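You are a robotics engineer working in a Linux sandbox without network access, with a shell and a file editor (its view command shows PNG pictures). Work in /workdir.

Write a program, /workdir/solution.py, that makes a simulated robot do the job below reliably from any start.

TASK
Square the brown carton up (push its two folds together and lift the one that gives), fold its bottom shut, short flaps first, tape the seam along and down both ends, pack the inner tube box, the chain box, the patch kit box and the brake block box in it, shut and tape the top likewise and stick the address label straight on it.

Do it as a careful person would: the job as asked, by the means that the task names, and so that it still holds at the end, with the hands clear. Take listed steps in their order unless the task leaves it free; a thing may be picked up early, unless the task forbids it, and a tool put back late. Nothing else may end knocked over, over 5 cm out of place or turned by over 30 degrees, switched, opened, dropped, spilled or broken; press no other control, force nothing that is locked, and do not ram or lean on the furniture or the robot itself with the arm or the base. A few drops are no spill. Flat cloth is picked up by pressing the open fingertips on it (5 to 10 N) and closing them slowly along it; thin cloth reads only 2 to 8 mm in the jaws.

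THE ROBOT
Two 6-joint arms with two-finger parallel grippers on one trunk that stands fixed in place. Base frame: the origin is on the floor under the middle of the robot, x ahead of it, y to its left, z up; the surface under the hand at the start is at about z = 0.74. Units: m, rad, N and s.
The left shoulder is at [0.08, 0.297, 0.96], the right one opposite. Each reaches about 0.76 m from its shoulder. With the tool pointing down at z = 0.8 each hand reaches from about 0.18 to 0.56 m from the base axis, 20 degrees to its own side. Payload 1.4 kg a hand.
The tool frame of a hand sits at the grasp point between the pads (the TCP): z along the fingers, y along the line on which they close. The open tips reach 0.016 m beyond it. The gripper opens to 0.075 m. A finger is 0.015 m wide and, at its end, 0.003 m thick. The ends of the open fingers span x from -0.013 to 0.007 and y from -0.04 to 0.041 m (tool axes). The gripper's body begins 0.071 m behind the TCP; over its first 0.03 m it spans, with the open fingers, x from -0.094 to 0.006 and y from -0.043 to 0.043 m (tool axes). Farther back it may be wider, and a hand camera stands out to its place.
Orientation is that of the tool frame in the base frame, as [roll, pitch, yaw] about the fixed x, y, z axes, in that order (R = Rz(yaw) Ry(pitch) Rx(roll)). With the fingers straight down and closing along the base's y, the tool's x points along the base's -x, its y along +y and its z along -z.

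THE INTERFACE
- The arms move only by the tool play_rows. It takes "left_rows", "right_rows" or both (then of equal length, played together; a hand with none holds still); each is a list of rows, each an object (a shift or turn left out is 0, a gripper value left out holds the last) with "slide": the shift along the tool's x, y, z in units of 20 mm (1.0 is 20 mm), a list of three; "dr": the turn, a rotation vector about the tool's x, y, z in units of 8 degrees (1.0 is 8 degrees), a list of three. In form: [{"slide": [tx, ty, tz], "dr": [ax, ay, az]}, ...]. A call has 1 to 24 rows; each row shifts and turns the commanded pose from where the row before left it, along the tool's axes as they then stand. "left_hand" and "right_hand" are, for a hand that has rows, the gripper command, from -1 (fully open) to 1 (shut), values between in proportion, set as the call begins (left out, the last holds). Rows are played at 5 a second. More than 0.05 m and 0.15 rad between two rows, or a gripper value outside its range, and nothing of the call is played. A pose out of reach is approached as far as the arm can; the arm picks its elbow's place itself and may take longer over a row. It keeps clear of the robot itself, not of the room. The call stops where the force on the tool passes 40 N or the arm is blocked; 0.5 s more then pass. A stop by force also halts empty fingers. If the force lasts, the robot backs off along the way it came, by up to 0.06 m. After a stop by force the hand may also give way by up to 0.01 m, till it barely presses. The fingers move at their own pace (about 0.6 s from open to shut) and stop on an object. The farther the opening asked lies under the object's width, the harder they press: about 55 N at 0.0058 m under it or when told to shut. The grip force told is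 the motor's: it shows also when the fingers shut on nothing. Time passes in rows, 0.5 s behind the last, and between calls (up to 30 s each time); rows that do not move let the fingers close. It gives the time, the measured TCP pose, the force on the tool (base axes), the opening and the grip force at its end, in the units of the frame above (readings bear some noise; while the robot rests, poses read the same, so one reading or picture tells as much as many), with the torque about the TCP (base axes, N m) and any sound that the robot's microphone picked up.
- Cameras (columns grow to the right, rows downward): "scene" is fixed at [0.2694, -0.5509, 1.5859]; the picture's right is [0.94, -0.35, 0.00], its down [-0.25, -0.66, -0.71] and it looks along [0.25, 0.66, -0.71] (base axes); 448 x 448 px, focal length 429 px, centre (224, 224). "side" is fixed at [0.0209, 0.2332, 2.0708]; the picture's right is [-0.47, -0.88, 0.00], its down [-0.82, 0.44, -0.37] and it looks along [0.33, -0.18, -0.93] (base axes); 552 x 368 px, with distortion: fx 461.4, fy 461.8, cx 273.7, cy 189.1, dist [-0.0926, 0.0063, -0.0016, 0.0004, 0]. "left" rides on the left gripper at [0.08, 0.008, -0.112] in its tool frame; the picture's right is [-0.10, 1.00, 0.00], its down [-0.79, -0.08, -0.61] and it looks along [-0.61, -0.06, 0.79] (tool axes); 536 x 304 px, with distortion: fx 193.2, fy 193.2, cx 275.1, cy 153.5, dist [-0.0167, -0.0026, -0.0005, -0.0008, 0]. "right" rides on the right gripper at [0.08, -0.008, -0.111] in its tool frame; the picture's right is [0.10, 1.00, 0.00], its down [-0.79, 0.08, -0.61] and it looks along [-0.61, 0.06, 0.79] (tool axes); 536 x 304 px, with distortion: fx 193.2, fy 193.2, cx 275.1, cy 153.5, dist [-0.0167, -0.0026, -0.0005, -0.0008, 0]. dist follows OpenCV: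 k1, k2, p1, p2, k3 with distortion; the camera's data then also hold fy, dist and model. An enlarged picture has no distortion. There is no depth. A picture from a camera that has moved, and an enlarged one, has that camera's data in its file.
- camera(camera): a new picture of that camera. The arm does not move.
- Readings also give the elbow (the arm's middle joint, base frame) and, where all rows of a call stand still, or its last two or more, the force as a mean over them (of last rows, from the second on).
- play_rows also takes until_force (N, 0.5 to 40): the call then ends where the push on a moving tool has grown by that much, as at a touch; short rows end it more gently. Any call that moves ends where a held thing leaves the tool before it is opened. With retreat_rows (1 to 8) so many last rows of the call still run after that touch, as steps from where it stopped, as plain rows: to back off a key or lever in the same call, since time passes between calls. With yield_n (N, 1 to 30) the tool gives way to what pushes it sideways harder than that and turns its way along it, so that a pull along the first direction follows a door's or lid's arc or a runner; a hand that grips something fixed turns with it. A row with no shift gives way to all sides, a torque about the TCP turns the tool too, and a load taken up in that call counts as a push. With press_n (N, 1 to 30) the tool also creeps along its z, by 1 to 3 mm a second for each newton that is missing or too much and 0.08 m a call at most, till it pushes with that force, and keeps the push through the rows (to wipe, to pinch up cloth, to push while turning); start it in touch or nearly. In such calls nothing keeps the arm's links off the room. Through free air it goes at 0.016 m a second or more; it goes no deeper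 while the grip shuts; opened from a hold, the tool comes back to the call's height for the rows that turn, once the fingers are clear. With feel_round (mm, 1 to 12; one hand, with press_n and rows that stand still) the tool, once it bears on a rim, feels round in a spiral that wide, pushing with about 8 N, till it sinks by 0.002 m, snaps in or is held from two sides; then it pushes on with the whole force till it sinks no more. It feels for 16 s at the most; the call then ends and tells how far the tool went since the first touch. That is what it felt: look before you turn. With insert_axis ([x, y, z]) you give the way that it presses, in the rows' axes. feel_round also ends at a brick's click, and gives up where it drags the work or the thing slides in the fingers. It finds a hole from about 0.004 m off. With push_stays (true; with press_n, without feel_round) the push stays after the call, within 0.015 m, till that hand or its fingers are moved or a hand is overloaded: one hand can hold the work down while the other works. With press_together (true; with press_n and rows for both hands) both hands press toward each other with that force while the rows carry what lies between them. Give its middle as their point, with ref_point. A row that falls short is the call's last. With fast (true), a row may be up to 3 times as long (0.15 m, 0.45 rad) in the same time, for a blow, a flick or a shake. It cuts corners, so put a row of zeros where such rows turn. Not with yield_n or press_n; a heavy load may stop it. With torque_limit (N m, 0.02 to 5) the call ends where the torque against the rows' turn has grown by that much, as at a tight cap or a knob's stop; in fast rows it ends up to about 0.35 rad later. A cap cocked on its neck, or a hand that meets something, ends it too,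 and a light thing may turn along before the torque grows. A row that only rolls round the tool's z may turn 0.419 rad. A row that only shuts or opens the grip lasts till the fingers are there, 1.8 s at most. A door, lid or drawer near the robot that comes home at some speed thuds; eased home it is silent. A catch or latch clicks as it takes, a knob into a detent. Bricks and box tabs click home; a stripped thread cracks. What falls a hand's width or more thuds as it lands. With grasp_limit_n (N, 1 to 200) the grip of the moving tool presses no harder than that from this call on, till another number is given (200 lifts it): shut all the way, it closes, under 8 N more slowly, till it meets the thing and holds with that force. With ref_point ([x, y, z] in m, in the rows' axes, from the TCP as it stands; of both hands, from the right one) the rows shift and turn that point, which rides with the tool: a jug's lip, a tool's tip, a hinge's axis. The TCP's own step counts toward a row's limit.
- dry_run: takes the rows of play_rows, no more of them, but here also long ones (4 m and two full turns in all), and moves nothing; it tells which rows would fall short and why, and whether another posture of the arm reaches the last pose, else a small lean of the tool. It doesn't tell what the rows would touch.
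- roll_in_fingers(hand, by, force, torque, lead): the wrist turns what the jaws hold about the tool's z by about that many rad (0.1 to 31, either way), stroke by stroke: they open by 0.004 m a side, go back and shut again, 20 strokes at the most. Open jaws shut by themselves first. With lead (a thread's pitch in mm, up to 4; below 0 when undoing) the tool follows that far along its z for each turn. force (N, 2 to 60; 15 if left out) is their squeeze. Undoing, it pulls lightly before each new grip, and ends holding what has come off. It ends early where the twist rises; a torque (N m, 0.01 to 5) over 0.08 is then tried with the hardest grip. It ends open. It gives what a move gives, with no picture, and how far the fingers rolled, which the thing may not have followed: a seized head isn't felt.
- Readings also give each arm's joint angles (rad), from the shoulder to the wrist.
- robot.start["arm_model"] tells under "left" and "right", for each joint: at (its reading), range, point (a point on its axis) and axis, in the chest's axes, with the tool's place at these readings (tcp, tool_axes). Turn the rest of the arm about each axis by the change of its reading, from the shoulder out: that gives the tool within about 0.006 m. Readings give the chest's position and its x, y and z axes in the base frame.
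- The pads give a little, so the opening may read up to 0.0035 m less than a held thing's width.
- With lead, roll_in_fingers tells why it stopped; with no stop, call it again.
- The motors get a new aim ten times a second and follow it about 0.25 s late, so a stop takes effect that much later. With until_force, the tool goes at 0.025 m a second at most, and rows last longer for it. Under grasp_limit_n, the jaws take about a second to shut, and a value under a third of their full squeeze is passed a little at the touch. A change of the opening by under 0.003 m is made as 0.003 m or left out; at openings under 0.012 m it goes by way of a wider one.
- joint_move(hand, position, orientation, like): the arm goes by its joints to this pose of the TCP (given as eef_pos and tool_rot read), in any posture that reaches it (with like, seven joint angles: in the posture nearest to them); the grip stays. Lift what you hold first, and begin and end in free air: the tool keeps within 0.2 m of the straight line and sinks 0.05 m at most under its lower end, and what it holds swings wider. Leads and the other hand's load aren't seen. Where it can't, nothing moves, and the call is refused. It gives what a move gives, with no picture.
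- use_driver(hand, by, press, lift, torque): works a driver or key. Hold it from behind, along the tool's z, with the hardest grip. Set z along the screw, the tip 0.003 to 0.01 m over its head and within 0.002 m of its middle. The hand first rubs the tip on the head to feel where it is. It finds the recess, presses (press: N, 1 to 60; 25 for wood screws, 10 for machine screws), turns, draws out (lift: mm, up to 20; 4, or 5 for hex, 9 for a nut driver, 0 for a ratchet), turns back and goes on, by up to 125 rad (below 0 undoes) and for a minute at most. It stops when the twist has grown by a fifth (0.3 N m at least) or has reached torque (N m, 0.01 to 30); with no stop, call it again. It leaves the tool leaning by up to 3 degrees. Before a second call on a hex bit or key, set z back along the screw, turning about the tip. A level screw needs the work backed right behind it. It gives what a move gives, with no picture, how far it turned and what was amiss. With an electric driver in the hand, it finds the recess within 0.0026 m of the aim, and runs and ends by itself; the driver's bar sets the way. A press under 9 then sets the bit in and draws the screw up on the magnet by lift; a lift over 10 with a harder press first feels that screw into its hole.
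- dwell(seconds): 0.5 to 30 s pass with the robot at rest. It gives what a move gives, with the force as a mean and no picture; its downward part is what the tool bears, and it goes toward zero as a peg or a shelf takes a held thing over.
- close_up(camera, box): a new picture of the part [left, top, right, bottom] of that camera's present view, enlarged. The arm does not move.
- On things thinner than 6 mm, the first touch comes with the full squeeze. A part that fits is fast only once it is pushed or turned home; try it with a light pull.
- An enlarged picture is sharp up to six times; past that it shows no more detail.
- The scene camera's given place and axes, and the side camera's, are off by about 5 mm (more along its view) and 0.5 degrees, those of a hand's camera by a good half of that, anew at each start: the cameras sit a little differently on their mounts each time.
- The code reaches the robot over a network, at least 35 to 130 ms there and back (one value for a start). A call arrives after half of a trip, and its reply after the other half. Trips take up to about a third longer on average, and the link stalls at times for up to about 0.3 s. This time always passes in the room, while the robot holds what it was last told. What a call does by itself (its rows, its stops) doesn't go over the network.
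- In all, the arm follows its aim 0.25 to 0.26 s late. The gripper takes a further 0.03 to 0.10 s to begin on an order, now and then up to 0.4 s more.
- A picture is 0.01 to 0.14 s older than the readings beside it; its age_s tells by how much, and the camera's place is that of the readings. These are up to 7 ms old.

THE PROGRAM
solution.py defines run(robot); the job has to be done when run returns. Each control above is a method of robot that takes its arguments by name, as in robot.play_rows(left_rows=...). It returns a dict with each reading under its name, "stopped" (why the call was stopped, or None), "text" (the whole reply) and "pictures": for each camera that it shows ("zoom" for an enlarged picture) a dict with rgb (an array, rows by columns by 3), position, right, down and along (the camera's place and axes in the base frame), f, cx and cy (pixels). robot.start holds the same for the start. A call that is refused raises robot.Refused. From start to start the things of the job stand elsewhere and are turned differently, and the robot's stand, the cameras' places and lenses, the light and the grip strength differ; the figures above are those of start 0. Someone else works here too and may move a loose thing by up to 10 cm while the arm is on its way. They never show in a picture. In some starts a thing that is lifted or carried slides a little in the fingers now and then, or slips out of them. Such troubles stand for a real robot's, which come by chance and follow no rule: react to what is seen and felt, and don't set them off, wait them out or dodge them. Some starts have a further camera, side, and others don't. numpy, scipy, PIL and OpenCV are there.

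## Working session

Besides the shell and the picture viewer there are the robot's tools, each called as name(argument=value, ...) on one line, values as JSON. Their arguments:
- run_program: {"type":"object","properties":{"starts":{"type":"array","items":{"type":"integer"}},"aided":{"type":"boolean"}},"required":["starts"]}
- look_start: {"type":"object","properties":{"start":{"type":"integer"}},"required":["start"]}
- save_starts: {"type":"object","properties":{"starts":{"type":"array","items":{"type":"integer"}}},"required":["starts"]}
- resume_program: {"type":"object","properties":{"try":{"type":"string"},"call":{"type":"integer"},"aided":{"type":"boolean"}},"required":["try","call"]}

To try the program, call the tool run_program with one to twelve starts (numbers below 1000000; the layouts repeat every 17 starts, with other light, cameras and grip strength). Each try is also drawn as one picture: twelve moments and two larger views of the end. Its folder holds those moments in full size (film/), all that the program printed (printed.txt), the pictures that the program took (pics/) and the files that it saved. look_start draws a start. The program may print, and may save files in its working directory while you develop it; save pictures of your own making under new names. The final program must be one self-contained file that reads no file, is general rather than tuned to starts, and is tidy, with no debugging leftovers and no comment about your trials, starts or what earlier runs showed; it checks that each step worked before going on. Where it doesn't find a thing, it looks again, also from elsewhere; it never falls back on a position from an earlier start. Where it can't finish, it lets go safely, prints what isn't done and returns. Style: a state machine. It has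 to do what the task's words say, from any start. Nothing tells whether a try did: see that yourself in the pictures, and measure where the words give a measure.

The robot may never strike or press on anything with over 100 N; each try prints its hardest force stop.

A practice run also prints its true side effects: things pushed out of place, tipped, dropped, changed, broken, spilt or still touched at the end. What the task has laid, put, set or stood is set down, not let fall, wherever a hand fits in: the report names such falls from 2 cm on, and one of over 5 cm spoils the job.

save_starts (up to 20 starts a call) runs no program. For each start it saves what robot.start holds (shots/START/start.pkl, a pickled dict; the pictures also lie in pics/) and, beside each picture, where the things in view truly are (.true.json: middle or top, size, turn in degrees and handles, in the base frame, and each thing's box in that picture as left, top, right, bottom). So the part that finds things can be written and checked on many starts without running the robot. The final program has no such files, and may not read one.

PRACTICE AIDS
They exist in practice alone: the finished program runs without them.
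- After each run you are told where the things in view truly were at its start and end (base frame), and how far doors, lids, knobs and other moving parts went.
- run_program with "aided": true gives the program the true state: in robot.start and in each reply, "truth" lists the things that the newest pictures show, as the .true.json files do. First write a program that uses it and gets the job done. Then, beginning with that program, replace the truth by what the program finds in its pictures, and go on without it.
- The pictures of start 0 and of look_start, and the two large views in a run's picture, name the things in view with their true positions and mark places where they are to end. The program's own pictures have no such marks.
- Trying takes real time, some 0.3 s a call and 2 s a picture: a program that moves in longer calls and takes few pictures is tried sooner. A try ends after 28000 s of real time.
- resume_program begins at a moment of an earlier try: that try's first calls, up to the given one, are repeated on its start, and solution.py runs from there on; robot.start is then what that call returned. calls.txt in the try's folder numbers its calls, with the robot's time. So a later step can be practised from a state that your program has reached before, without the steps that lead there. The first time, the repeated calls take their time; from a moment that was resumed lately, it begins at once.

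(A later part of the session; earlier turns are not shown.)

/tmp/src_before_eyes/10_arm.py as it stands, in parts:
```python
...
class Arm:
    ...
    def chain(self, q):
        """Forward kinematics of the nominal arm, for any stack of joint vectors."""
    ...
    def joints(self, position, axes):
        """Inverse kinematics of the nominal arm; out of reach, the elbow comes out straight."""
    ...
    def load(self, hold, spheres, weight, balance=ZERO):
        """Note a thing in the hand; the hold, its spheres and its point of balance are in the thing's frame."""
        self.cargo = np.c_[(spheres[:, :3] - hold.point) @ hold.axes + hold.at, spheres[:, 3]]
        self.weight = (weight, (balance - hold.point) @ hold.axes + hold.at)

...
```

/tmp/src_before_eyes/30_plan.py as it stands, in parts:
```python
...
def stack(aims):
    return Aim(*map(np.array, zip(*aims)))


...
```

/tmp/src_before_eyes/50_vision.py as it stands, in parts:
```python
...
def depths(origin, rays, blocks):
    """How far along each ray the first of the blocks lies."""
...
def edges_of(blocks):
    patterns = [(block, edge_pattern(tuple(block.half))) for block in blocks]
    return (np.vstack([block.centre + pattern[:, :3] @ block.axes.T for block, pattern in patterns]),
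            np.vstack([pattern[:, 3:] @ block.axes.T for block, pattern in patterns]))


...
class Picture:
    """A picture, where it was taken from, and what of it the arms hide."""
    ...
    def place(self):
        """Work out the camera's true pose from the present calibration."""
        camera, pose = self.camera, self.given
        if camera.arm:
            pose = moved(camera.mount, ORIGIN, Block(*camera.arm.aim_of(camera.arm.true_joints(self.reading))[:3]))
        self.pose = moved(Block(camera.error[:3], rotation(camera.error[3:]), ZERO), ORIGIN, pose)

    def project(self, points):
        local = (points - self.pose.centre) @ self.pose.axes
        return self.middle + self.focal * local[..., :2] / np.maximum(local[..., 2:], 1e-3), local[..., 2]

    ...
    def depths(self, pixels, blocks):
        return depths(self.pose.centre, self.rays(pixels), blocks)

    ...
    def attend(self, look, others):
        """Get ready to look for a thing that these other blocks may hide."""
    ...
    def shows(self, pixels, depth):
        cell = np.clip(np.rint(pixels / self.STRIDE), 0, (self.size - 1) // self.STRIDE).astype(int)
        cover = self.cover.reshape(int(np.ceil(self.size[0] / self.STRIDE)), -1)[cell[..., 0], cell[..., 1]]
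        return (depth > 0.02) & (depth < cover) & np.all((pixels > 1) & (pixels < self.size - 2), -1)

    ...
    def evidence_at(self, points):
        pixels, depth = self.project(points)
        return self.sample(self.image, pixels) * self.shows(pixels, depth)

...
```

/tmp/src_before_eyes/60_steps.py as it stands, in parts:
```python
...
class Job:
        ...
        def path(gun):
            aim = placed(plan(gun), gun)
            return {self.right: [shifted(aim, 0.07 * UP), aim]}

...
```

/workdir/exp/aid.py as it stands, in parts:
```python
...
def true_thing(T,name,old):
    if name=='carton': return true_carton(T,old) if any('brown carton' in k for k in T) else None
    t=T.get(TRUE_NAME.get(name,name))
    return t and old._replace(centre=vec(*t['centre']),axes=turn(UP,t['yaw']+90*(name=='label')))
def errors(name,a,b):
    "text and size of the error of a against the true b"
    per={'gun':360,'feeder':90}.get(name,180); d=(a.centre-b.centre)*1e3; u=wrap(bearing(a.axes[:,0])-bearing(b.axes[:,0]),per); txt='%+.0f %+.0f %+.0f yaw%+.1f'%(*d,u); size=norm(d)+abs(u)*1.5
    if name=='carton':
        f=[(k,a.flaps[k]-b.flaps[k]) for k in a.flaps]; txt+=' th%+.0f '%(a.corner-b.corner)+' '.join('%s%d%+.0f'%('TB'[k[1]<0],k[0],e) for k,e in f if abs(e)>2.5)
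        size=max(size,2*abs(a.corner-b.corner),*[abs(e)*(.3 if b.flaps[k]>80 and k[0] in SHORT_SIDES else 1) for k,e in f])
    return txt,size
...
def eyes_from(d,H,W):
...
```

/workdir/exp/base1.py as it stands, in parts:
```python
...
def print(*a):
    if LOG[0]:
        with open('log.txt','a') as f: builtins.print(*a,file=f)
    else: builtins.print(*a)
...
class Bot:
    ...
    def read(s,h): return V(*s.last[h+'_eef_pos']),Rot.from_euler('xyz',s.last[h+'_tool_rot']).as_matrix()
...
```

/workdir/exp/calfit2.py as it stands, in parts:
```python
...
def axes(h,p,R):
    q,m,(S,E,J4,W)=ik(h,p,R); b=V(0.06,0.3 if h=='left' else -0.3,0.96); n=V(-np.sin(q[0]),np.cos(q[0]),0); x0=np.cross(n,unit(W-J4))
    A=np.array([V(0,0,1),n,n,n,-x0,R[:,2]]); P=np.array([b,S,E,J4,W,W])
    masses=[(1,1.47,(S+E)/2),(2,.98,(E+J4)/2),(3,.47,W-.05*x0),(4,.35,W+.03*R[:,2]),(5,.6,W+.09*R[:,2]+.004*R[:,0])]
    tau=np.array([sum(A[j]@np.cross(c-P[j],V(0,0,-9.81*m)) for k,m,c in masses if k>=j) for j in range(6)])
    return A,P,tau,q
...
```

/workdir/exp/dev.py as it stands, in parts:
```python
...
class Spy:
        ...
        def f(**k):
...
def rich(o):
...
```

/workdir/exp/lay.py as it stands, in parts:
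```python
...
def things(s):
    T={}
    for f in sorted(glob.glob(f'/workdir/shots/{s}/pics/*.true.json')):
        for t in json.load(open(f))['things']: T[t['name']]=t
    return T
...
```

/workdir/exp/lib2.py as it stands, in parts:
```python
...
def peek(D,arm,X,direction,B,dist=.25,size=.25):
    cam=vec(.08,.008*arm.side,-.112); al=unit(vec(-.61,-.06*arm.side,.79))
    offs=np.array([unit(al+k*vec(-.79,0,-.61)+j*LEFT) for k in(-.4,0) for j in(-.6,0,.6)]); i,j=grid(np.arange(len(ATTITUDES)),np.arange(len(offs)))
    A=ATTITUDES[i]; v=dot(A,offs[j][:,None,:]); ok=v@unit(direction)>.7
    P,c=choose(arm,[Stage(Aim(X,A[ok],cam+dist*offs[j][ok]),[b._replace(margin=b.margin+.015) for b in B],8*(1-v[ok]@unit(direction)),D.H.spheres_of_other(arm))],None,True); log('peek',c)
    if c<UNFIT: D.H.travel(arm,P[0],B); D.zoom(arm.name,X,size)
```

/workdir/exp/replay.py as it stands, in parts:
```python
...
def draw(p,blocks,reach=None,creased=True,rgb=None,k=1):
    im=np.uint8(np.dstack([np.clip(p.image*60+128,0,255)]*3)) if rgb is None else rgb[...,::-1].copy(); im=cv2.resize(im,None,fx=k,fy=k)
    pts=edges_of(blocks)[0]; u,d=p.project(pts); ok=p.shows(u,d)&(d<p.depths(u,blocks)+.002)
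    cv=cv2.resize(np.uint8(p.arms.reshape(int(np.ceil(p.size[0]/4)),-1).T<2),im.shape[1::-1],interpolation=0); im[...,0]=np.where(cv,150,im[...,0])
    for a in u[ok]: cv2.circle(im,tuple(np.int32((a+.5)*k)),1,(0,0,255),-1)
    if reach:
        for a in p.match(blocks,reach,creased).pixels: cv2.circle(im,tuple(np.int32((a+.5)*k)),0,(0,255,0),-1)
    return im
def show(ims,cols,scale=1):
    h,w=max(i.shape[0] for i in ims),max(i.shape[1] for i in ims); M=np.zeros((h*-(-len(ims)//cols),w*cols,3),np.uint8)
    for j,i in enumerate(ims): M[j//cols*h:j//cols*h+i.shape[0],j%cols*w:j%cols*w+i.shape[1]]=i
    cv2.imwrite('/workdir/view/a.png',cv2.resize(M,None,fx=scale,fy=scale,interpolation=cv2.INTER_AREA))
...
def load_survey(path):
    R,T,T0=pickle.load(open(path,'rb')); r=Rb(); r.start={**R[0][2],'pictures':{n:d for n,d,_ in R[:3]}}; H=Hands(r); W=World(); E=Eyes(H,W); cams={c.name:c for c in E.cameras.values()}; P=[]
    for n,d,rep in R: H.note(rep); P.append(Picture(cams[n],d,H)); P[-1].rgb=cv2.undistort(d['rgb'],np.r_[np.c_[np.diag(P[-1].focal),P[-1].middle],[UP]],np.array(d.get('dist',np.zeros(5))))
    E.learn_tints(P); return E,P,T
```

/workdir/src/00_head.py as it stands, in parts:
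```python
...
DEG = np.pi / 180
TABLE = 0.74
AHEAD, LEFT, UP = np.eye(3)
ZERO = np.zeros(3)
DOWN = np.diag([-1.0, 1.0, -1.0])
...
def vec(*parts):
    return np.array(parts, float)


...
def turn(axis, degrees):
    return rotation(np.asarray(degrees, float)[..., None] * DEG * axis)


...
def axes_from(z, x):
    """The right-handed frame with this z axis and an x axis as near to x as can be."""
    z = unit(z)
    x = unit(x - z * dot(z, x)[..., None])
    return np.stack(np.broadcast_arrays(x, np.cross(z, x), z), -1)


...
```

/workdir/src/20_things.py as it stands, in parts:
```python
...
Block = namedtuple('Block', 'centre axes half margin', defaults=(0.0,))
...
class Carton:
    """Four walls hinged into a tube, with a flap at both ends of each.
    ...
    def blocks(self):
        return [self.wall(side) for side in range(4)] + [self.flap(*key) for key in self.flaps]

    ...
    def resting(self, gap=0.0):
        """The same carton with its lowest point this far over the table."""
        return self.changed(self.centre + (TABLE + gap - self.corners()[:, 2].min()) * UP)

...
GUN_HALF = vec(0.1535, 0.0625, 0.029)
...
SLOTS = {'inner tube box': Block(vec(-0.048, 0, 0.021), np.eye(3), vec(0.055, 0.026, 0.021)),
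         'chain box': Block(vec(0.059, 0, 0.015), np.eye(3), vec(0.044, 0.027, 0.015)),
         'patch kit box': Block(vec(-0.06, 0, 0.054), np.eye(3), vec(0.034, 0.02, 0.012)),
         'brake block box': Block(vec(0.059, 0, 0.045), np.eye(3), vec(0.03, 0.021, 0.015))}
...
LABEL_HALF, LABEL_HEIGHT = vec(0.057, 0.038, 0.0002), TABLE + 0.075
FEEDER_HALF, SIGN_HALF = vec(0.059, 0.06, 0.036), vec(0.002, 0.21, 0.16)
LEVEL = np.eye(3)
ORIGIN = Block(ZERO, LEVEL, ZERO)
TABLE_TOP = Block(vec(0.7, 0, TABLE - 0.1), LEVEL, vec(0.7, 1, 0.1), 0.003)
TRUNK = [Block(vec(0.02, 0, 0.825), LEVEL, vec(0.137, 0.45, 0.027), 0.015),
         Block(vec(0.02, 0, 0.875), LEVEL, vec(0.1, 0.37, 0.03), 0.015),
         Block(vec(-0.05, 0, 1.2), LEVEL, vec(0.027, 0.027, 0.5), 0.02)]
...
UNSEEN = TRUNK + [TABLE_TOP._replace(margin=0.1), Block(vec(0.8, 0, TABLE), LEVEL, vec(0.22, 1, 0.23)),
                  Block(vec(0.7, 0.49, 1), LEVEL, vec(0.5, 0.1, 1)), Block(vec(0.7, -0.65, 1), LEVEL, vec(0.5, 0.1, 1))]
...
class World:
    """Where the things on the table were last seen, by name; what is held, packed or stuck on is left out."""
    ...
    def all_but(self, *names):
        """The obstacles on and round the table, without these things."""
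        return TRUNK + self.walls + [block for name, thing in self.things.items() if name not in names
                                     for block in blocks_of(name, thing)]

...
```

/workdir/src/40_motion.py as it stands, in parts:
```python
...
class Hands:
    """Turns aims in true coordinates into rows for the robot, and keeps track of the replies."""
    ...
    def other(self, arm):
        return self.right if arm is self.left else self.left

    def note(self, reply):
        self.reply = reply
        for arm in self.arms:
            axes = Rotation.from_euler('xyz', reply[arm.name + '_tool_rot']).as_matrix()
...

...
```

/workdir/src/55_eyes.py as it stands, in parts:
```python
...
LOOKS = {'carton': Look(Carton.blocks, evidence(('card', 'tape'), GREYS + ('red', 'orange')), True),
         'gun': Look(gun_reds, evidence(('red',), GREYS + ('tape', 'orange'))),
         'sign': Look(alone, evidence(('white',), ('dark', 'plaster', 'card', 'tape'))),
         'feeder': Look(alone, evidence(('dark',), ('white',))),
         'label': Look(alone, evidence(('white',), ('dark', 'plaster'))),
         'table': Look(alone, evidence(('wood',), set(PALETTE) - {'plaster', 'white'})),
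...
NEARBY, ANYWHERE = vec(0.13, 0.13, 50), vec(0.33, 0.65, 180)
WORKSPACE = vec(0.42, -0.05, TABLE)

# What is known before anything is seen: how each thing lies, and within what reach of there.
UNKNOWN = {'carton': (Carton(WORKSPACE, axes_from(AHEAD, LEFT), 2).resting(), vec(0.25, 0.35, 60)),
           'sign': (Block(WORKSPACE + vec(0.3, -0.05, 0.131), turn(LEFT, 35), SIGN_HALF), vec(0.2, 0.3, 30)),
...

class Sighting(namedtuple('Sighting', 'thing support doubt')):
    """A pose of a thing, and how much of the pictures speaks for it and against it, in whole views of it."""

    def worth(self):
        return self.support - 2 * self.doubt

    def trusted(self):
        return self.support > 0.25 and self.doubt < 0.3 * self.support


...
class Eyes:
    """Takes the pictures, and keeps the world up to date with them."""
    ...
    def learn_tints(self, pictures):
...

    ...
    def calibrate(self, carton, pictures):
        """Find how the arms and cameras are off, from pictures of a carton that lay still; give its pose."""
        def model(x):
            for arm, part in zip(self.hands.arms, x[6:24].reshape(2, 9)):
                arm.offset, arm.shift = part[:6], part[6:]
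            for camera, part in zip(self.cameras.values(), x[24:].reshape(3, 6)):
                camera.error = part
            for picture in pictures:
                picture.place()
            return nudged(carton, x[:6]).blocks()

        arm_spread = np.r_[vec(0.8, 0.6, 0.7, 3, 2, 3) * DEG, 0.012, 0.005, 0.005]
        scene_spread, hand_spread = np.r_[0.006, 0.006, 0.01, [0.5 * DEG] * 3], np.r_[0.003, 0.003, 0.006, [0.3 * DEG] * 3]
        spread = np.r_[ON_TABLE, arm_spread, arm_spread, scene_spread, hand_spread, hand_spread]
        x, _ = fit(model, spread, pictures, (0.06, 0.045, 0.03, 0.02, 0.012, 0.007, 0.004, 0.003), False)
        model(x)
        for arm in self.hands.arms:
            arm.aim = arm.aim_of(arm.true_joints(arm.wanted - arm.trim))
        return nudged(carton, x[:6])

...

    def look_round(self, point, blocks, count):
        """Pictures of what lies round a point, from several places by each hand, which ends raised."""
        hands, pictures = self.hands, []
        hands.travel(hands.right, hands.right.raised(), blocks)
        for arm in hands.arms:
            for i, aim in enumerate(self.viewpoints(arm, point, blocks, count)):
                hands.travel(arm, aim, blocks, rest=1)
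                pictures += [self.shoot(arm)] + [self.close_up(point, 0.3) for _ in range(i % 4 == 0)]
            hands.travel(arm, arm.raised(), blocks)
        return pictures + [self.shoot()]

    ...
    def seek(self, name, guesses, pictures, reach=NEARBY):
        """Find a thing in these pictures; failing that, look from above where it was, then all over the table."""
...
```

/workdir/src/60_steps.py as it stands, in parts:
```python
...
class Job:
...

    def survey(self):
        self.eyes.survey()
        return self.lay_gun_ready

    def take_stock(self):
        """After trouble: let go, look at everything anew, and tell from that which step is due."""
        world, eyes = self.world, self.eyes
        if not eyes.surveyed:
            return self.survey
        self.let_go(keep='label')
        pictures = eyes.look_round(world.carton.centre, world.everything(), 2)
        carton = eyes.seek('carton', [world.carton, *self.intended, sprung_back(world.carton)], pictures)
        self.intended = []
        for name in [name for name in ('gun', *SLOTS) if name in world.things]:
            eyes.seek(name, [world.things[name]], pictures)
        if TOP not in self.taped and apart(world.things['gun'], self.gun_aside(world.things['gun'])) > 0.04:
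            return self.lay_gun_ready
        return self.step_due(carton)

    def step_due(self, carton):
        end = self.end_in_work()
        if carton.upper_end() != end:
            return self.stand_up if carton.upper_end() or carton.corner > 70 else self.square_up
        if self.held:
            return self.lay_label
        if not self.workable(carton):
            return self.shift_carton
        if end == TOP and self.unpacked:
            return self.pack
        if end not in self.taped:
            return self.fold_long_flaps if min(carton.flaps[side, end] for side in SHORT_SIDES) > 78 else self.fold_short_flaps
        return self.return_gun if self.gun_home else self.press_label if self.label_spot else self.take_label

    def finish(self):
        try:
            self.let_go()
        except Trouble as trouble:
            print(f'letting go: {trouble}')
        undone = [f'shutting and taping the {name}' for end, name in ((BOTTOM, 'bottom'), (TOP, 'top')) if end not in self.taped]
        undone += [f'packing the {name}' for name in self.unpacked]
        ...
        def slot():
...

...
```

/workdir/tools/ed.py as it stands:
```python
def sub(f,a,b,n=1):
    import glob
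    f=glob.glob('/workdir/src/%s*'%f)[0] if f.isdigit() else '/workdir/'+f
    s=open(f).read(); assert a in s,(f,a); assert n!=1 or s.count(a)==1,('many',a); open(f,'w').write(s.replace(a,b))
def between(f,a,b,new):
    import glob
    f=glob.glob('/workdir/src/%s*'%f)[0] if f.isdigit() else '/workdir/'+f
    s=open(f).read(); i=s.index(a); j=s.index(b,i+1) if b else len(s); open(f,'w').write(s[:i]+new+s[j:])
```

run_program(starts=[3], aided=true)

```text
start 3: the program ran to its end; ended at 758 s after 278 calls; force stops 0; side effects: plank door leaf is still touched; picture: runs/090_start3/film.png
truly, at the start (base frame, m): brown carton middle [0.45, -0.09, 0.742], turned -90.0 degrees; inner tube box middle [0.461, 0.283, 0.761], turned -176.0 degrees; brown carton inside top [0.405, -0.09, 0.823], turned -90.0 degrees; chain box middle [0.363, 0.169, 0.755], turned -29.0 degrees; patch kit box middle [0.5, 0.062, 0.752], turned 15.0 degrees; brake block box middle [0.51, 0.15, 0.755], turned -72.0 degrees; address label middle [0.625, 0.14, 0.815], turned -90.0 degrees; brown carton left bottom flap middle [0.363, -0.06, 0.748], turned to 0.0 degrees (shut 90.0, open 0.0); brown carton front bottom flap middle [0.359, -0.09, 0.742], turned to 0.0 degrees (shut 90.0, open 0.0); brown carton left wall middle [0.45, -0.06, 0.748], turned to 2.0 degrees (shut 90.0, open 0.0); brown carton back bottom flap middle [0.359, -0.25, 0.751], turned to 0.0 degrees (shut 90.0, open 0.0); brown carton right bottom flap middle [0.363, -0.28, 0.745], turned to -0.0 degrees (shut 90.0, open 0.0); brown carton back wall middle [0.45, -0.25, 0.751], turned to 178.0 degrees (shut 90.0, open 0.0); brown carton right wall middle [0.45, -0.28, 0.745], turned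 to 2.0 degrees (shut 90.0, open 0.0); brown carton left top flap middle [0.537, -0.06, 0.748], turned to 0.0 degrees (shut 90.0, open 0.0); brown carton front top flap middle [0.541, -0.09, 0.742], turned to 0.0 degrees (shut 90.0, open 0.0)
truly, at the end (base frame, m): brown carton middle [0.45, -0.09, 0.742], turned -90.0 degrees; inner tube box middle [0.461, 0.283, 0.761], turned -176.0 degrees; brown carton inside top [0.405, -0.09, 0.823], turned -90.0 degrees; chain box middle [0.363, 0.169, 0.755], turned -29.0 degrees; patch kit box middle [0.5, 0.062, 0.752], turned 15.0 degrees; brake block box middle [0.51, 0.15, 0.755], turned -72.0 degrees; address label middle [0.625, 0.14, 0.815], turned -90.0 degrees; label feeder middle [0.651, 0.14, 0.777], turned -90.0 degrees; brown carton left bottom flap middle [0.363, -0.06, 0.748], turned to 0.0 degrees (shut 90.0, open 0.0); brown carton left wall middle [0.45, -0.06, 0.748], turned to 2.0 degrees (shut 90.0, open 0.0); brown carton left top flap middle [0.537, -0.06, 0.748], turned to 0.0 degrees (shut 90.0, open 0.0); brown carton front bottom flap middle [0.359, -0.09, 0.742], turned to 0.0 degrees (shut 90.0, open 0.0); brown carton front top flap middle [0.541, -0.09, 0.742], turned to 0.0 degrees (shut 90.0, open 0.0); brown carton back bottom flap middle [0.359, -0.25, 0.751], turned to 0.0 degrees (shut 90.0, open 0.0); brown carton right bottom flap middle [0.363, -0.28, 0.745], turned to -0.0 degrees (shut 90.0, open 0.0)
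truly, parts that move: brown carton left bottom flap turns from 90 (shut) to 0 (open) degrees: 0 at the start, 0 to 0 on the way, 0 at the end; brown carton front bottom flap turns from 90 (shut) to 0 (open) degrees: 0 at the start, 0 to 0 on the way, 0 at the end; brown carton left wall turns from 90 (shut) to 0 (open) degrees: 2 at the start, 2 to 2 on the way, 2 at the end; brown carton back bottom flap turns from 90 (shut) to 0 (open) degrees: 0 at the start, 0 to 0 on the way, 0 at the end; brown carton right bottom flap turns from 90 (shut) to 0 (open) degrees: -0 at the start, -0 to -0 on the way, -0 at the end; brown carton back wall turns from 90 (shut) to 0 (open) degrees: 178 at the start, 178 to 178 on the way, 178 at the end; brown carton right wall turns from 90 (shut) to 0 (open) degrees: 2 at the start, 2 to 2 on the way, 2 at the end; brown carton left top flap turns from 90 (shut) to 0 (open) degrees: 0 at the start, 0 to 0 on the way, 0 at the end
survey a move was cut short: stopped in row 13 (left hand): the arm was blocked (forearm on something outside); the commanded pose is now the measured one
survey a move was cut short: stopped in row 13 (left hand): the arm was blocked (forearm on something outside); the commanded pose is now the measured one
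survey a move was cut short: stopped in row 12 (left hand): the arm was blocked (forearm on something outside); the commanded pose is now the measured one
survey a move was cut short: stopped in row 13 (left hand): the arm was blocked (forearm on something outside); the commanded pose is now the measured one
```

```bash
cd /workdir; cut -c1-230 runs/090_start3/log.txt | head -12; cat /tmp/map_top.txt /tmp/map_bot.txt
```

```text
=== #0 survey t=0 cpu=0 
#49 survey carton [ 0.45  -0.17   0.747] yaw 90/-0 z [1.   0.   0.03] th 2  | off 0 slrl 72.16/0.39 1s -12 +2 -1 yaw-0.0 th-0  <<<<
#49 survey sign [ 0.796 -0.206  0.871] -0 | off 2 slrl 3.12/1.33 2s  
#62 survey sign [ 0.797 -0.203  0.871] -0 | off 6 rsrs 1.08/0.52 1s  
   #69 stopped in row 13 (left hand): the arm was blocked (forearm on something outside); the commanded pose is now the measured one ['the left forearm leant on something, up to 49 N']
   #70 None ['the left forearm leant on something, up to 27 N']
   #71 None ['the left forearm leant on something, up to 9 N']
TROUBLE a move was cut short: stopped in row 13 (left hand): the arm was blocked (forearm on something outside); the commanded pose is now the measured one #71 ['survey:1639', 'survey:1518', 'seek:1593', 'look_round:1540', 'travel
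l [0.387 0.272 0.829] err [0 0 0] dq [0. 0. 0. 0. 0. 0.] F [0. 0. 0.] w 0.0750
r [ 0.289 -0.301  1.183] err [0 0 0] dq [0. 0. 0. 0. 0. 0.] F [0. 0. 0.] w 0.0750
=== #71 take_stock t=190 cpu=28 
=== #71 survey t=190 cpu=28 
80 -0.06  4/10/ 1   2/10/ 1  --/11/ 1  --/11/ 1  --/--/--
80 -0.09  3/11/ 1   2/10/ 1   2/11/ 1   3/14/--  --/16/--
80 -0.12  3/11/ 1   2/12/ 1   2/13/--   2/14/--  --/15/--
80 -0.15  3/13/ 1   2/13/ 2   1/13/--   2/14/--   3/15/--
84 -0.06  3/11/ 1   2/11/ 1   1/11/ 1   3/11/ 1  --/14/--
84 -0.09  2/12/ 1   2/12/ 1   2/13/ 1   2/13/--   2/13/--
84 -0.12  3/13/ 1   2/13/ 1   1/13/ 1   1/13/--   2/14/--
84 -0.15  4/12/ 1   2/12/ 1   1/12/--   1/13/--   1/14/--
88 -0.06  3/14/ 1   2/13/ 1   1/13/ 1   2/13/ 1   2/13/--
88 -0.09  4/13/ 1   1/13/ 1   1/13/ 1   1/13/ 1   2/13/--
88 -0.12  4/13/ 1   1/12/ 1   1/13/ 1   1/13/--   1/14/--
88 -0.15  3/12/ 1   3/12/ 1   1/12/--   1/13/--   1/--/--
92 -0.06 --/13/ 1   1/13/ 1   1/13/ 1   1/13/ 1   1/13/ 1
92 -0.09 --/13/ 1   2/13/ 1   0/13/ 1   0/13/ 1   1/--/--
92 -0.12 --/12/ 1   2/12/ 1   1/13/ 1   0/13/--   1/--/--
92 -0.15 --/12/ 1   2/12/ 1   1/13/--   1/--/--   1/--/--
80 -0.06  2/11   2/11   3/16  --/--  --/--
80 -0.09  1/11   1/13   1/14   2/14  --/--
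80 -0.12  1/11   1/11   0/11   1/12   2/16
80 -0.15  1/10   1/11   1/12   1/--   1/--
84 -0.06  1/10   1/10   1/13   2/11  --/16
84 -0.09  0/10   0/10   1/11   1/11   2/15
84 -0.12  1/10   0/10   1/11   1/12   1/--
84 -0.15  1/10   1/11   1/12   1/--   1/--
88 -0.06  2/11   1/11   1/11   1/12   2/13
88 -0.09  1/10   0/11   0/11   0/12   1/--
88 -0.12  1/11   0/11   0/--   1/--   1/--
88 -0.15  1/--   1/12   1/--   1/--   1/--
92 -0.06  4/10   0/11   0/11   0/12   1/--
92 -0.09  2/10   1/11   0/--   0/--   0/--
92 -0.12  2/--   1/--   1/--   1/--   1/--
92 -0.15 --/--   1/--   1/--   1/--   1/--
```

View /workdir/runs/090_start3/film.png

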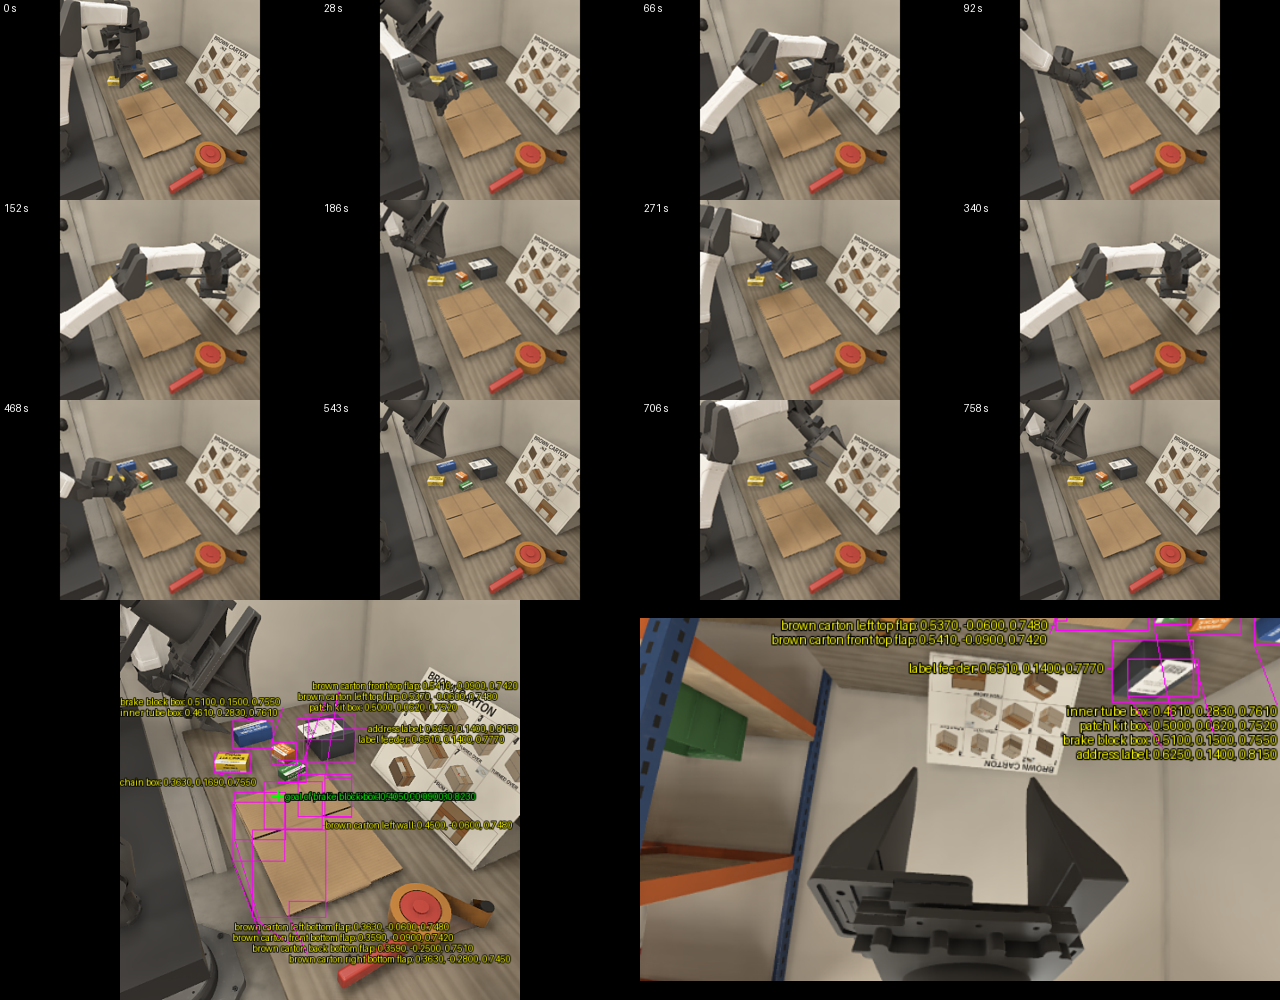

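```bash
cd /workdir; cat >> exp/replay.py <<'EOF'
exec(open('/workdir/exp/aid.py').read())
def records(run):
    run=glob.glob('/workdir/runs/%s*'%run)[0]; out=[]
    with open(run+'/finds.pkl','rb') as f:
        while f.peek(1): out.append(dict(pickle.load(f),run=run))
    return out
def scene_of(rec):
    r=rich(rec); H=Hands.__new__(Hands); H.left,H.right=H.arms=tuple(r['arms']); now=[a.read for a in H.arms]; H.note(r['pictures'][0][3]); E=eyes_from(r['eyes'],H,r['world']); cams={c.name:c for c in E.cameras.values()}; P=[]
    for name,n,d,rep in r['pictures']:
        H.note(rep); f=[f for f in glob.glob(r['run']+'/pics/%03d_*.png'%n) if n or name in f][0]; rgb=cv2.imread(f)[...,::-1]; p=Picture(cams[name],dict(d,rgb=rgb),H)
        p.rgb=cv2.undistort(rgb,np.r_[np.c_[np.diag(p.focal),p.middle],[UP]],np.array(d.get('dist',np.zeros(5)))); P.append(p)
    for a,q in zip(H.arms,now): a.read=q
    return r,E,P
EOF
cat > /tmp/t4.py <<'EOF'
exec(open('/workdir/exp/replay.py').read())
R=records('090'); r,E,P=scene_of(R[1]); W=E.world
print(W.table_edge,[w.centre for w in W.walls]); print([(a.offset/DEG,a.shift) for a in E.hands.arms], E.cameras[None].error)
for n,t in W.things.items(): tt=true_thing(r['truth'],n,t); print(n,t.centre,tt and errors(n,t,tt)[0])
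t=Block(W.walls[0].centre-.7*LEFT,LEVEL,vec(.325,.6,.002))
ims=[]
for i in(0,1,2,5,14,17): P[i].attend(LOOKS['table'],W.all_but()); ims+=[draw(P[i],[t,W.things['sign']],rgb=P[i].rgb),draw(P[i],[t])]
show(ims,4,.62)
EOF
OMP_NUM_THREADS=1 python3 /tmp/t4.py
```

```text
Traceback (most recent call last):
  File "/tmp/t4.py", line 2, in <module>
    R=records('090'); r,E,P=scene_of(R[1]); W=E.world
                            ~~~~~~~~^^^^^^
  File "<string>", line 29, in scene_of
IndexError: list index out of range
```

View /workdir/view/a.png

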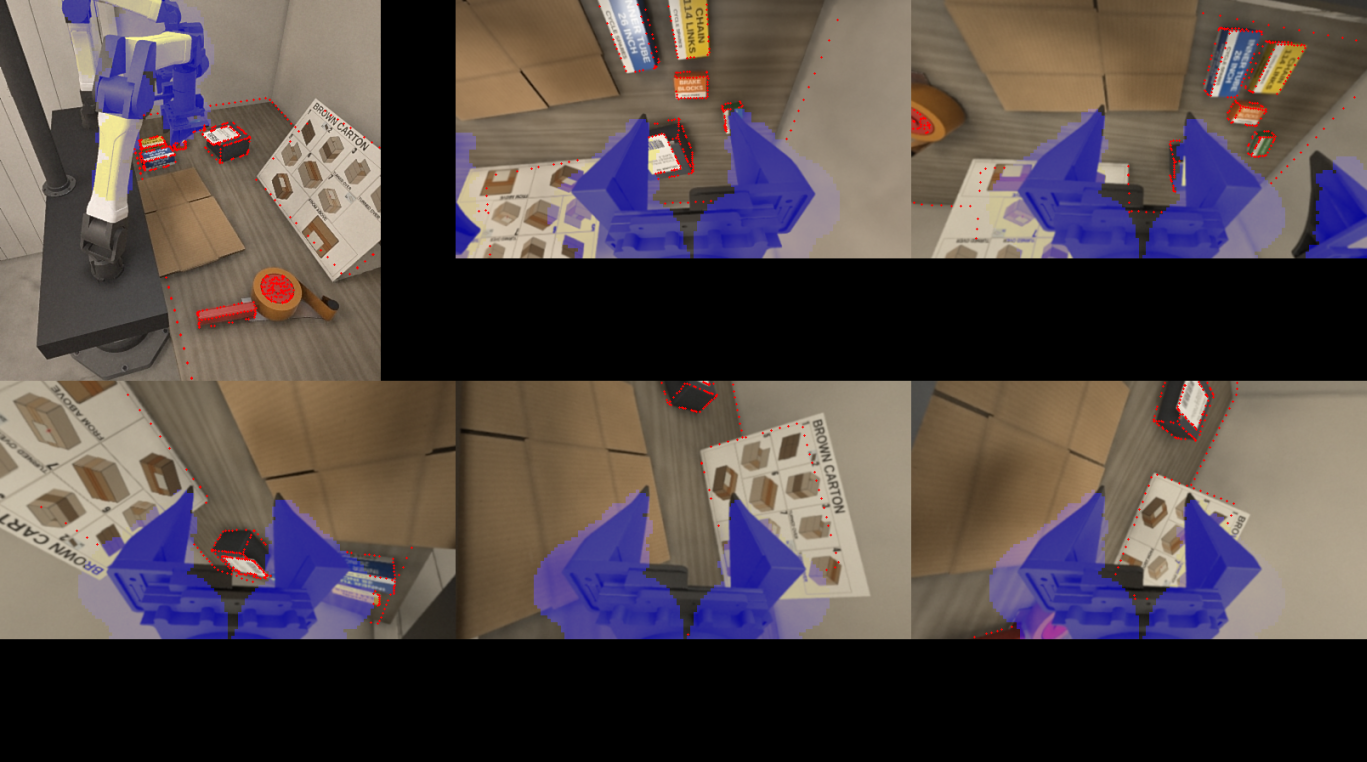

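```bash
cd /workdir; ls runs/090_start3/pics/*.png | xargs -n1 basename | tr '\n' ' ' | cut -c1-700; echo; ls runs/090_start3/pics/*.png | wc -l; grep -c "camera\|close_up" runs/090_start3/calls.txt; python3 -c "
import pickle
f=open('runs/090_start3/finds.pkl','rb'); r=pickle.load(f); print([(p[0][0],p[1]) for p in r['pictures']])"
```

```text
000_left.png 000_right.png 000_scene.png 000_side.png 004_left.png 005_zoom.png 007_left.png 010_left.png 012_left.png 018_left.png 019_zoom.png 022_left.png 024_left.png 027_left.png 034_right.png 035_zoom.png 038_right.png 042_right.png 046_right.png 048_right.png 049_zoom.png 052_right.png 058_right.png 061_right.png 065_scene.png 072_right.png 073_zoom.png 078_right.png 082_scene.png 085_left.png 086_zoom.png 098_left.png 099_zoom.png 101_left.png 103_left.png 106_left.png 111_left.png 112_zoom.png 114_left.png 116_left.png 118_left.png 123_right.png 124_zoom.png 128_right.png 130_right.png 132_right.png 134_right.png 135_zoom.png 139_right.png 141_right.png 143_right.png 147_scene.png 1

112
108
[('s', 0), ('l', 0), ('r', 0), ('l', 3), ('s', 4), ('l', 6), ('l', 8), ('l', 10), ('l', 14), ('s', 15), ('l', 17), ('l', 19), ('l', 21), ('r', 26), ('s', 27), ('r', 29), ('r', 32), ('r', 35), ('r', 37), ('s', 38), ('r', 40), ('r', 44), ('r', 46), ('s', 49)]
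```

```bash
cd /workdir/tools; python3 - <<'EOF'
from ed import *
sub('exp/replay.py',"""f=[f for f in glob.glob(r['run']+'/pics/%03d_*.png'%n) if n or name in f][0];""","f=pic_files(r['run'])[n] if n else r['run']+'/pics/000_%s.png'%name;")
sub('exp/replay.py',"def scene_of(","""@lru_cache(None)
def pic_files(run):
    F=sorted((f for f in glob.glob(run+'/pics/*.png') if '/000_' not in f),key=lambda f:int(os.path.basename(f).split('_')[0])); N=[int(l.split()[0]) for l in open(run+'/calls.txt') if 'camera' in l or 'close_up' in l]
    return dict(zip(N[::-1],F[::-1]))
def scene_of(""")
EOF
cd ..; rm view/a.png; OMP_NUM_THREADS=1 python3 /tmp/t4.py
```

```text
0.22785070701857724 [array([0.514, 0.648, 0.738]), array([ 0.514, -0.752,  0.738])]
[(array([ 0.272,  0.511, -0.888,  2.241, -0.533, -4.666]), array([-0.   ,  0.006, -0.001])), (array([-0.236,  0.068, -0.165,  5.951,  1.025,  1.975]), array([ 0.017,  0.   , -0.004]))] [ 0.001  0.015  0.003  0.004 -0.013  0.008]
carton [ 0.45  -0.17   0.747] +0 +0 +0 yaw+0.0 th+0 
sign [ 0.795 -0.208  0.871] None
feeder [0.635 0.143 0.776] None
gun [ 0.486 -0.483  0.769] None
inner tube box [0.449 0.289 0.761] -12 +6 +0 yaw+1.9
chain box [0.351 0.171 0.755] -12 +2 +0 yaw+0.4
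patch kit box [0.488 0.065 0.752] -12 +3 +0 yaw+0.5
brake block box [0.495 0.109 0.755] -15 -41 +0 yaw-33.1
```

View /workdir/view/a.png

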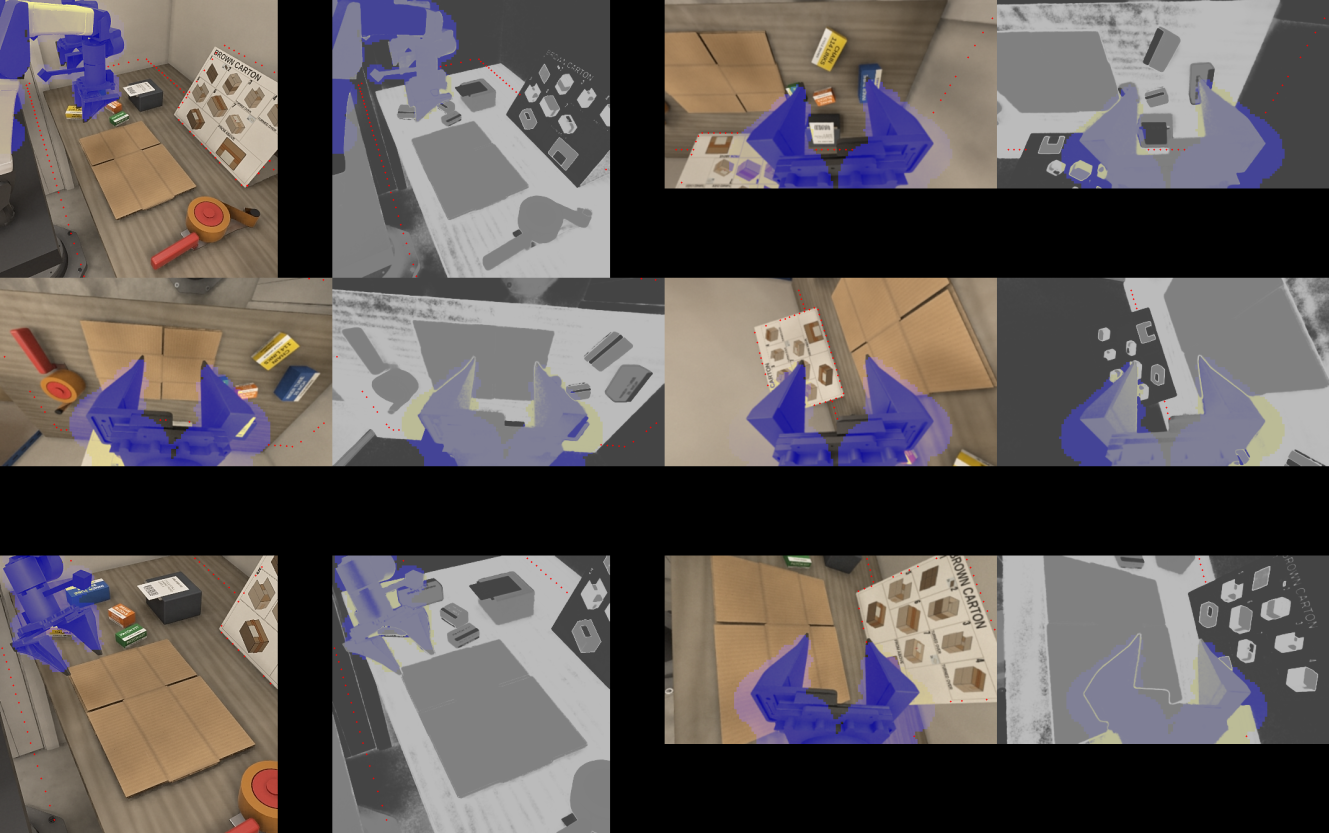

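```bash
cd /workdir/tools; python3 - <<'EOF'
from ed import *
between('55','    def survey(self):','    def look_round','''    def survey(self):
        """Look at the flat carton from many sides, to learn both where things are and how the arms are off."""
        pictures = list(self.first.values())
        carton = self.sight('carton', [FLAT], pictures, FLAT_REACH).thing
        self.take_in(pictures + self.look_round((2 * carton.centre + WORKSPACE) / 3, UNSEEN, 8))

    def take_in(self, pictures):
        """Calibrate, and find everything; twice over, since things hide each other."""
        things = self.world.things
        self.learn_tints(pictures)
        things['carton'] = self.calibrate(self.sight('carton', [FLAT], pictures, FLAT_REACH).thing, pictures)
        self.find_table(pictures)
        sign = Block(vec(self.world.table_edge + 0.52, things['carton'].centre[1], TABLE + 0.131), turn(LEFT, 35), SIGN_HALF)
        things['sign'] = self.sight('sign', [sign], pictures, vec(0.07, 0.2, 20)).thing
        for name, half in HALVES.items():
            things[name] = self.sight(name, [Block(WORKSPACE + half[2] * UP, LEVEL, half)], pictures, ANYWHERE).thing
        for name in ('carton', *HALVES):
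            self.seek(name, [things[name]], pictures)
        feeder = things['feeder'].centre
        label = self.seek('label', [Block(vec(*feeder[:2], LABEL_HEIGHT), LEVEL, LABEL_HALF)], pictures, vec(0.05, 0.05, 180))
        if (feeder - label.centre) @ label.axes[:, 0] < 0:
            things['label'] = label._replace(axes=turn(UP, 180) @ label.axes)
        self.surveyed = things['carton']

    def find_table(self, pictures):
        """Find the table's front edge, and the walls and shelves at its ends, in a map of where wood shows."""
        xs, ys = np.arange(-0.1, 1.2, 0.005), np.arange(-1.1, 0.9, 0.005)
        points = np.stack(np.broadcast_arrays(xs[:, None], ys, TABLE), -1)
        for picture in pictures:
            picture.attend(LOOKS['table'], self.world.carton.blocks() + TRUNK)
        seen = np.array([picture.evidence_at(points) for picture in pictures])
        wood = seen.sum(0) / (np.abs(seen).sum(0) + 1)
        sums = cv2.matchTemplate(np.float32(wood), np.ones(np.rint(TABLE_SIZE / 0.005).astype(int), np.float32), cv2.TM_CCORR)
        front, right = np.unravel_index(sums.argmax(), sums.shape)
        self.world.table_edge = xs[front]
        self.world.walls = [Block(vec(0, ys[right] + beyond, 1), LEVEL, vec(1.5, 0.1, 1), margin)
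                            for beyond, margin in ((-0.1, 0), (TABLE_SIZE[1] + 0.1, 0.04))]

''')
between('55','\n# What is known before anything','\n\nclass Sighting','''FLAT, FLAT_REACH = Carton(WORKSPACE, axes_from(AHEAD, LEFT), 2).resting(), vec(0.25, 0.35, 60)
HALVES = {'feeder': FEEDER_HALF, 'gun': GUN_HALF, **{name: slot.half for name, slot in SLOTS.items()}}
''')
sub('20',"TABLE_TOP = Block(","TABLE_SIZE = vec(0.65, 1.2)\nTABLE_TOP = Block(")
sub('55','''                arm.offset, arm.shift = part[:6], part[6:]
''','''                taught = arm.joints(vec(0.35, 0.2 * arm.side, 0.85), DOWN)
                arm.offset, arm.shift = part[:6], part[6:] + arm.chain(taught).position - arm.chain(taught + part[:6]).position
''')
sub('55','0.012, 0.005, 0.005]','0.004, 0.004, 0.004]')
EOF
cd ..; cat > /tmp/t5.py <<'EOF'
exec(open('/workdir/exp/replay.py').read())
LAY=json.load(open('/workdir/exp/layouts.json'))
def test(E,P,n):
    E.world=W=World(); L=LAY[str(n%17)]; T={}
    for f in glob.glob('/workdir/shots/%d/pics/*.true.json'%(n%17)):
        j=json.load(open(f)); T.update({t['name']:t for t in (j if isinstance(j,list) else j['things'])})
    for a in E.hands.arms: a.offset=np.zeros(6); a.shift=ZERO
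    for c in E.cameras.values(): c.error=np.zeros(6)
    for p in P: p.place()
    sight=Eyes.sight; out={}
    def s(name,*a):
        r=sight(E,name,*a); tt=true_thing(T,name,r.thing); out.setdefault(name,[]).append('%.1f/%.1f %s'%(*r[1:],errors(name,r.thing,tt)[0] if tt else r.thing.centre)); return r._replace(doubt=0)
    E.sight=s; t=time.time(); E.take_in(P)
    print('start',n,'edge %.3f/%.3f wall %.3f/%.3f'%(W.table_edge,L['edge'],W.walls[1].centre[1]-.1,L['carton'][1]+.51),'sign foot %.3f'%(W.things['sign'].centre[0]-.092),np.round(L['sign'],2),'%.0fs'%(time.time()-t),*[a.offset/DEG for a in E.hands.arms])
    for k,v in out.items(): print('   ',k,' | '.join(v))
if __name__=='__main__':
  for a in sys.argv[1:]:
    if a=='089': E,P,T=load_survey('/workdir/runs/089_start13/survey.pkl'); test(E,P,13)
    else:
        r=[r for r in records(a) if len(r['pictures'])>15][0]; r,E,P=scene_of(r); test(E,P,int(r['run'].split('start')[1]))
EOF
OMP_NUM_THREADS=1 python3 /tmp/t5.py 089 > /tmp/o1 2>&1 & OMP_NUM_THREADS=1 python3 /tmp/t5.py 090; wait; cat /tmp/o1
```

```text
start 3 edge 0.260/0.268 wall 0.415/0.420 sign foot 0.714 [ 0.72  0.72 -0.22] 35s [ 0.412 -0.684 -0.439  1.793 -0.737 -4.566] [-0.481  0.595 -0.533  5.985  0.251  1.396]
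    carton 67.9/3.5 +1 +2 +5 yaw-0.6 th+4  | 72.3/0.3 -5 -2 +5 yaw-0.0 th+3 
    sign 2.9/1.6 [ 0.806 -0.211  0.871]
    feeder 7.8/1.4 [0.642 0.139 0.776] | 7.8/1.4 [0.642 0.139 0.776]
    gun 8.8/2.4 [ 0.503 -0.484  0.769] | 9.0/2.4 [ 0.502 -0.478  0.769]
    inner tube box 7.2/0.3 -8 -5 +0 yaw-1.1 | 7.2/0.3 -8 -5 +0 yaw-0.9
    chain box 5.7/2.8 -5 -1 +0 yaw+0.5 | 5.7/2.8 -4 -1 +0 yaw+0.2
    patch kit box 6.1/1.3 -4 -1 +0 yaw+0.9 | 5.4/0.9 -4 +2 +0 yaw+6.9
    brake block box 2.4/5.2 -9 -47 +0 yaw-36.1 | 2.3/5.3 -10 -49 +0 yaw-36.8
    label 4.2/0.1 +19 -2 +0 yaw+0.2
start 13 edge 0.160/0.100 wall 0.480/0.501 sign foot 0.569 [ 0.56  0.57 -0.19] 40s [-0.365  0.206  0.484 -1.68   1.419 -3.215] [-0.264  0.636 -0.606 -1.204  1.899 -2.379]
    carton 65.2/2.5 +1 -8 -0 yaw-0.2 th+0  | 67.1/0.6 -1 -1 +1 yaw+0.3 th+0 
    sign 3.8/1.6 [ 0.661 -0.196  0.871]
    feeder 8.8/1.6 -7 +1 -1 yaw-0.4 | 8.8/1.6 -7 +1 -1 yaw-0.5
    gun 7.8/1.4 [ 0.379 -0.419  0.769] | 7.8/1.4 [ 0.379 -0.419  0.769]
    inner tube box 6.4/0.2 -4 +0 +0 yaw-0.4 | 6.4/0.2 -4 +0 +0 yaw-0.4
    chain box 3.4/2.4 -5 -13 +0 yaw-64.5 | 4.5/2.5 -6 +3 +0 yaw-11.5
    patch kit box 2.0/0.7 -5 +1 +0 yaw+2.2 | 2.0/0.7 -5 +1 +0 yaw+2.3
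    brake block box 3.0/4.2 -3 +3 +0 yaw-1.1 | 3.0/4.2 -3 +3 +0 yaw-1.1
    label 6.1/0.0 -5 +1 +0 yaw+0.1
```

```bash
cd /workdir; cat >> exp/replay.py <<'EOF'
PAINT=np.uint8([(90,150,200),(60,80,100),(170,170,170),(255,255,255),(0,0,0),(255,80,0),(0,200,0),(0,255,255),(0,0,255),(200,0,200),(0,128,255)])
def crop(p,im,X,rad,n=170):
    u,d=p.project(X); h=rad*p.focal[0]/d; k=n/2/h; return cv2.warpAffine(im,np.array([[k,0,n/2-k*u[0]],[0,k,n/2-k*u[1]]]),(n,n),flags=cv2.INTER_LINEAR),lambda q:(q-u)*k+n/2
def detail(p,X,rad,models,n=170):
    a,f=crop(p,p.rgb[...,::-1].copy(),X,rad,n); b,_=crop(p,PAINT[p.shares.argmax(0)],X,rad,n)
    for B,c in zip(models,((0,0,255),(0,255,0))):
        u,d=p.project(edges_of(B)[0])
        for q in f(u[p.shows(u,d)&(d<p.depths(u,B)+.002)]): cv2.circle(a,tuple(np.int32(q+.5)),int(n>250),c,-1)
    return a,b
EOF
cat > /tmp/t6.py <<'EOF'
exec(open('/workdir/exp/replay.py').read())
R=records('090'); r,E,P=scene_of(R[1]); W=E.world; ims=[]
for X,rad in((vec(.49,.11,.76),.1),(vec(.4,.22,.76),.13),(vec(.62,.14,.8),.1)):
    A=[]
    for p in P:
        p.attend(LOOKS['table'],[])
        if p.shows(*p.project(X[None]))[0]: A.append(detail(p,X,rad,[]))
    A=A[::max(1,len(A)//8)][:8]; ims+=[a for a,b in A]+[b for a,b in A]
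show(ims,8); print([c.tint for c in E.cameras.values()])
EOF
rm view/a.png; OMP_NUM_THREADS=1 python3 /tmp/t6.py
```

```text
[array([0.532, 0.049, 0.   ]), array([0.546, 0.05 , 0.   ]), array([0.553, 0.058, 0.   ])]
```

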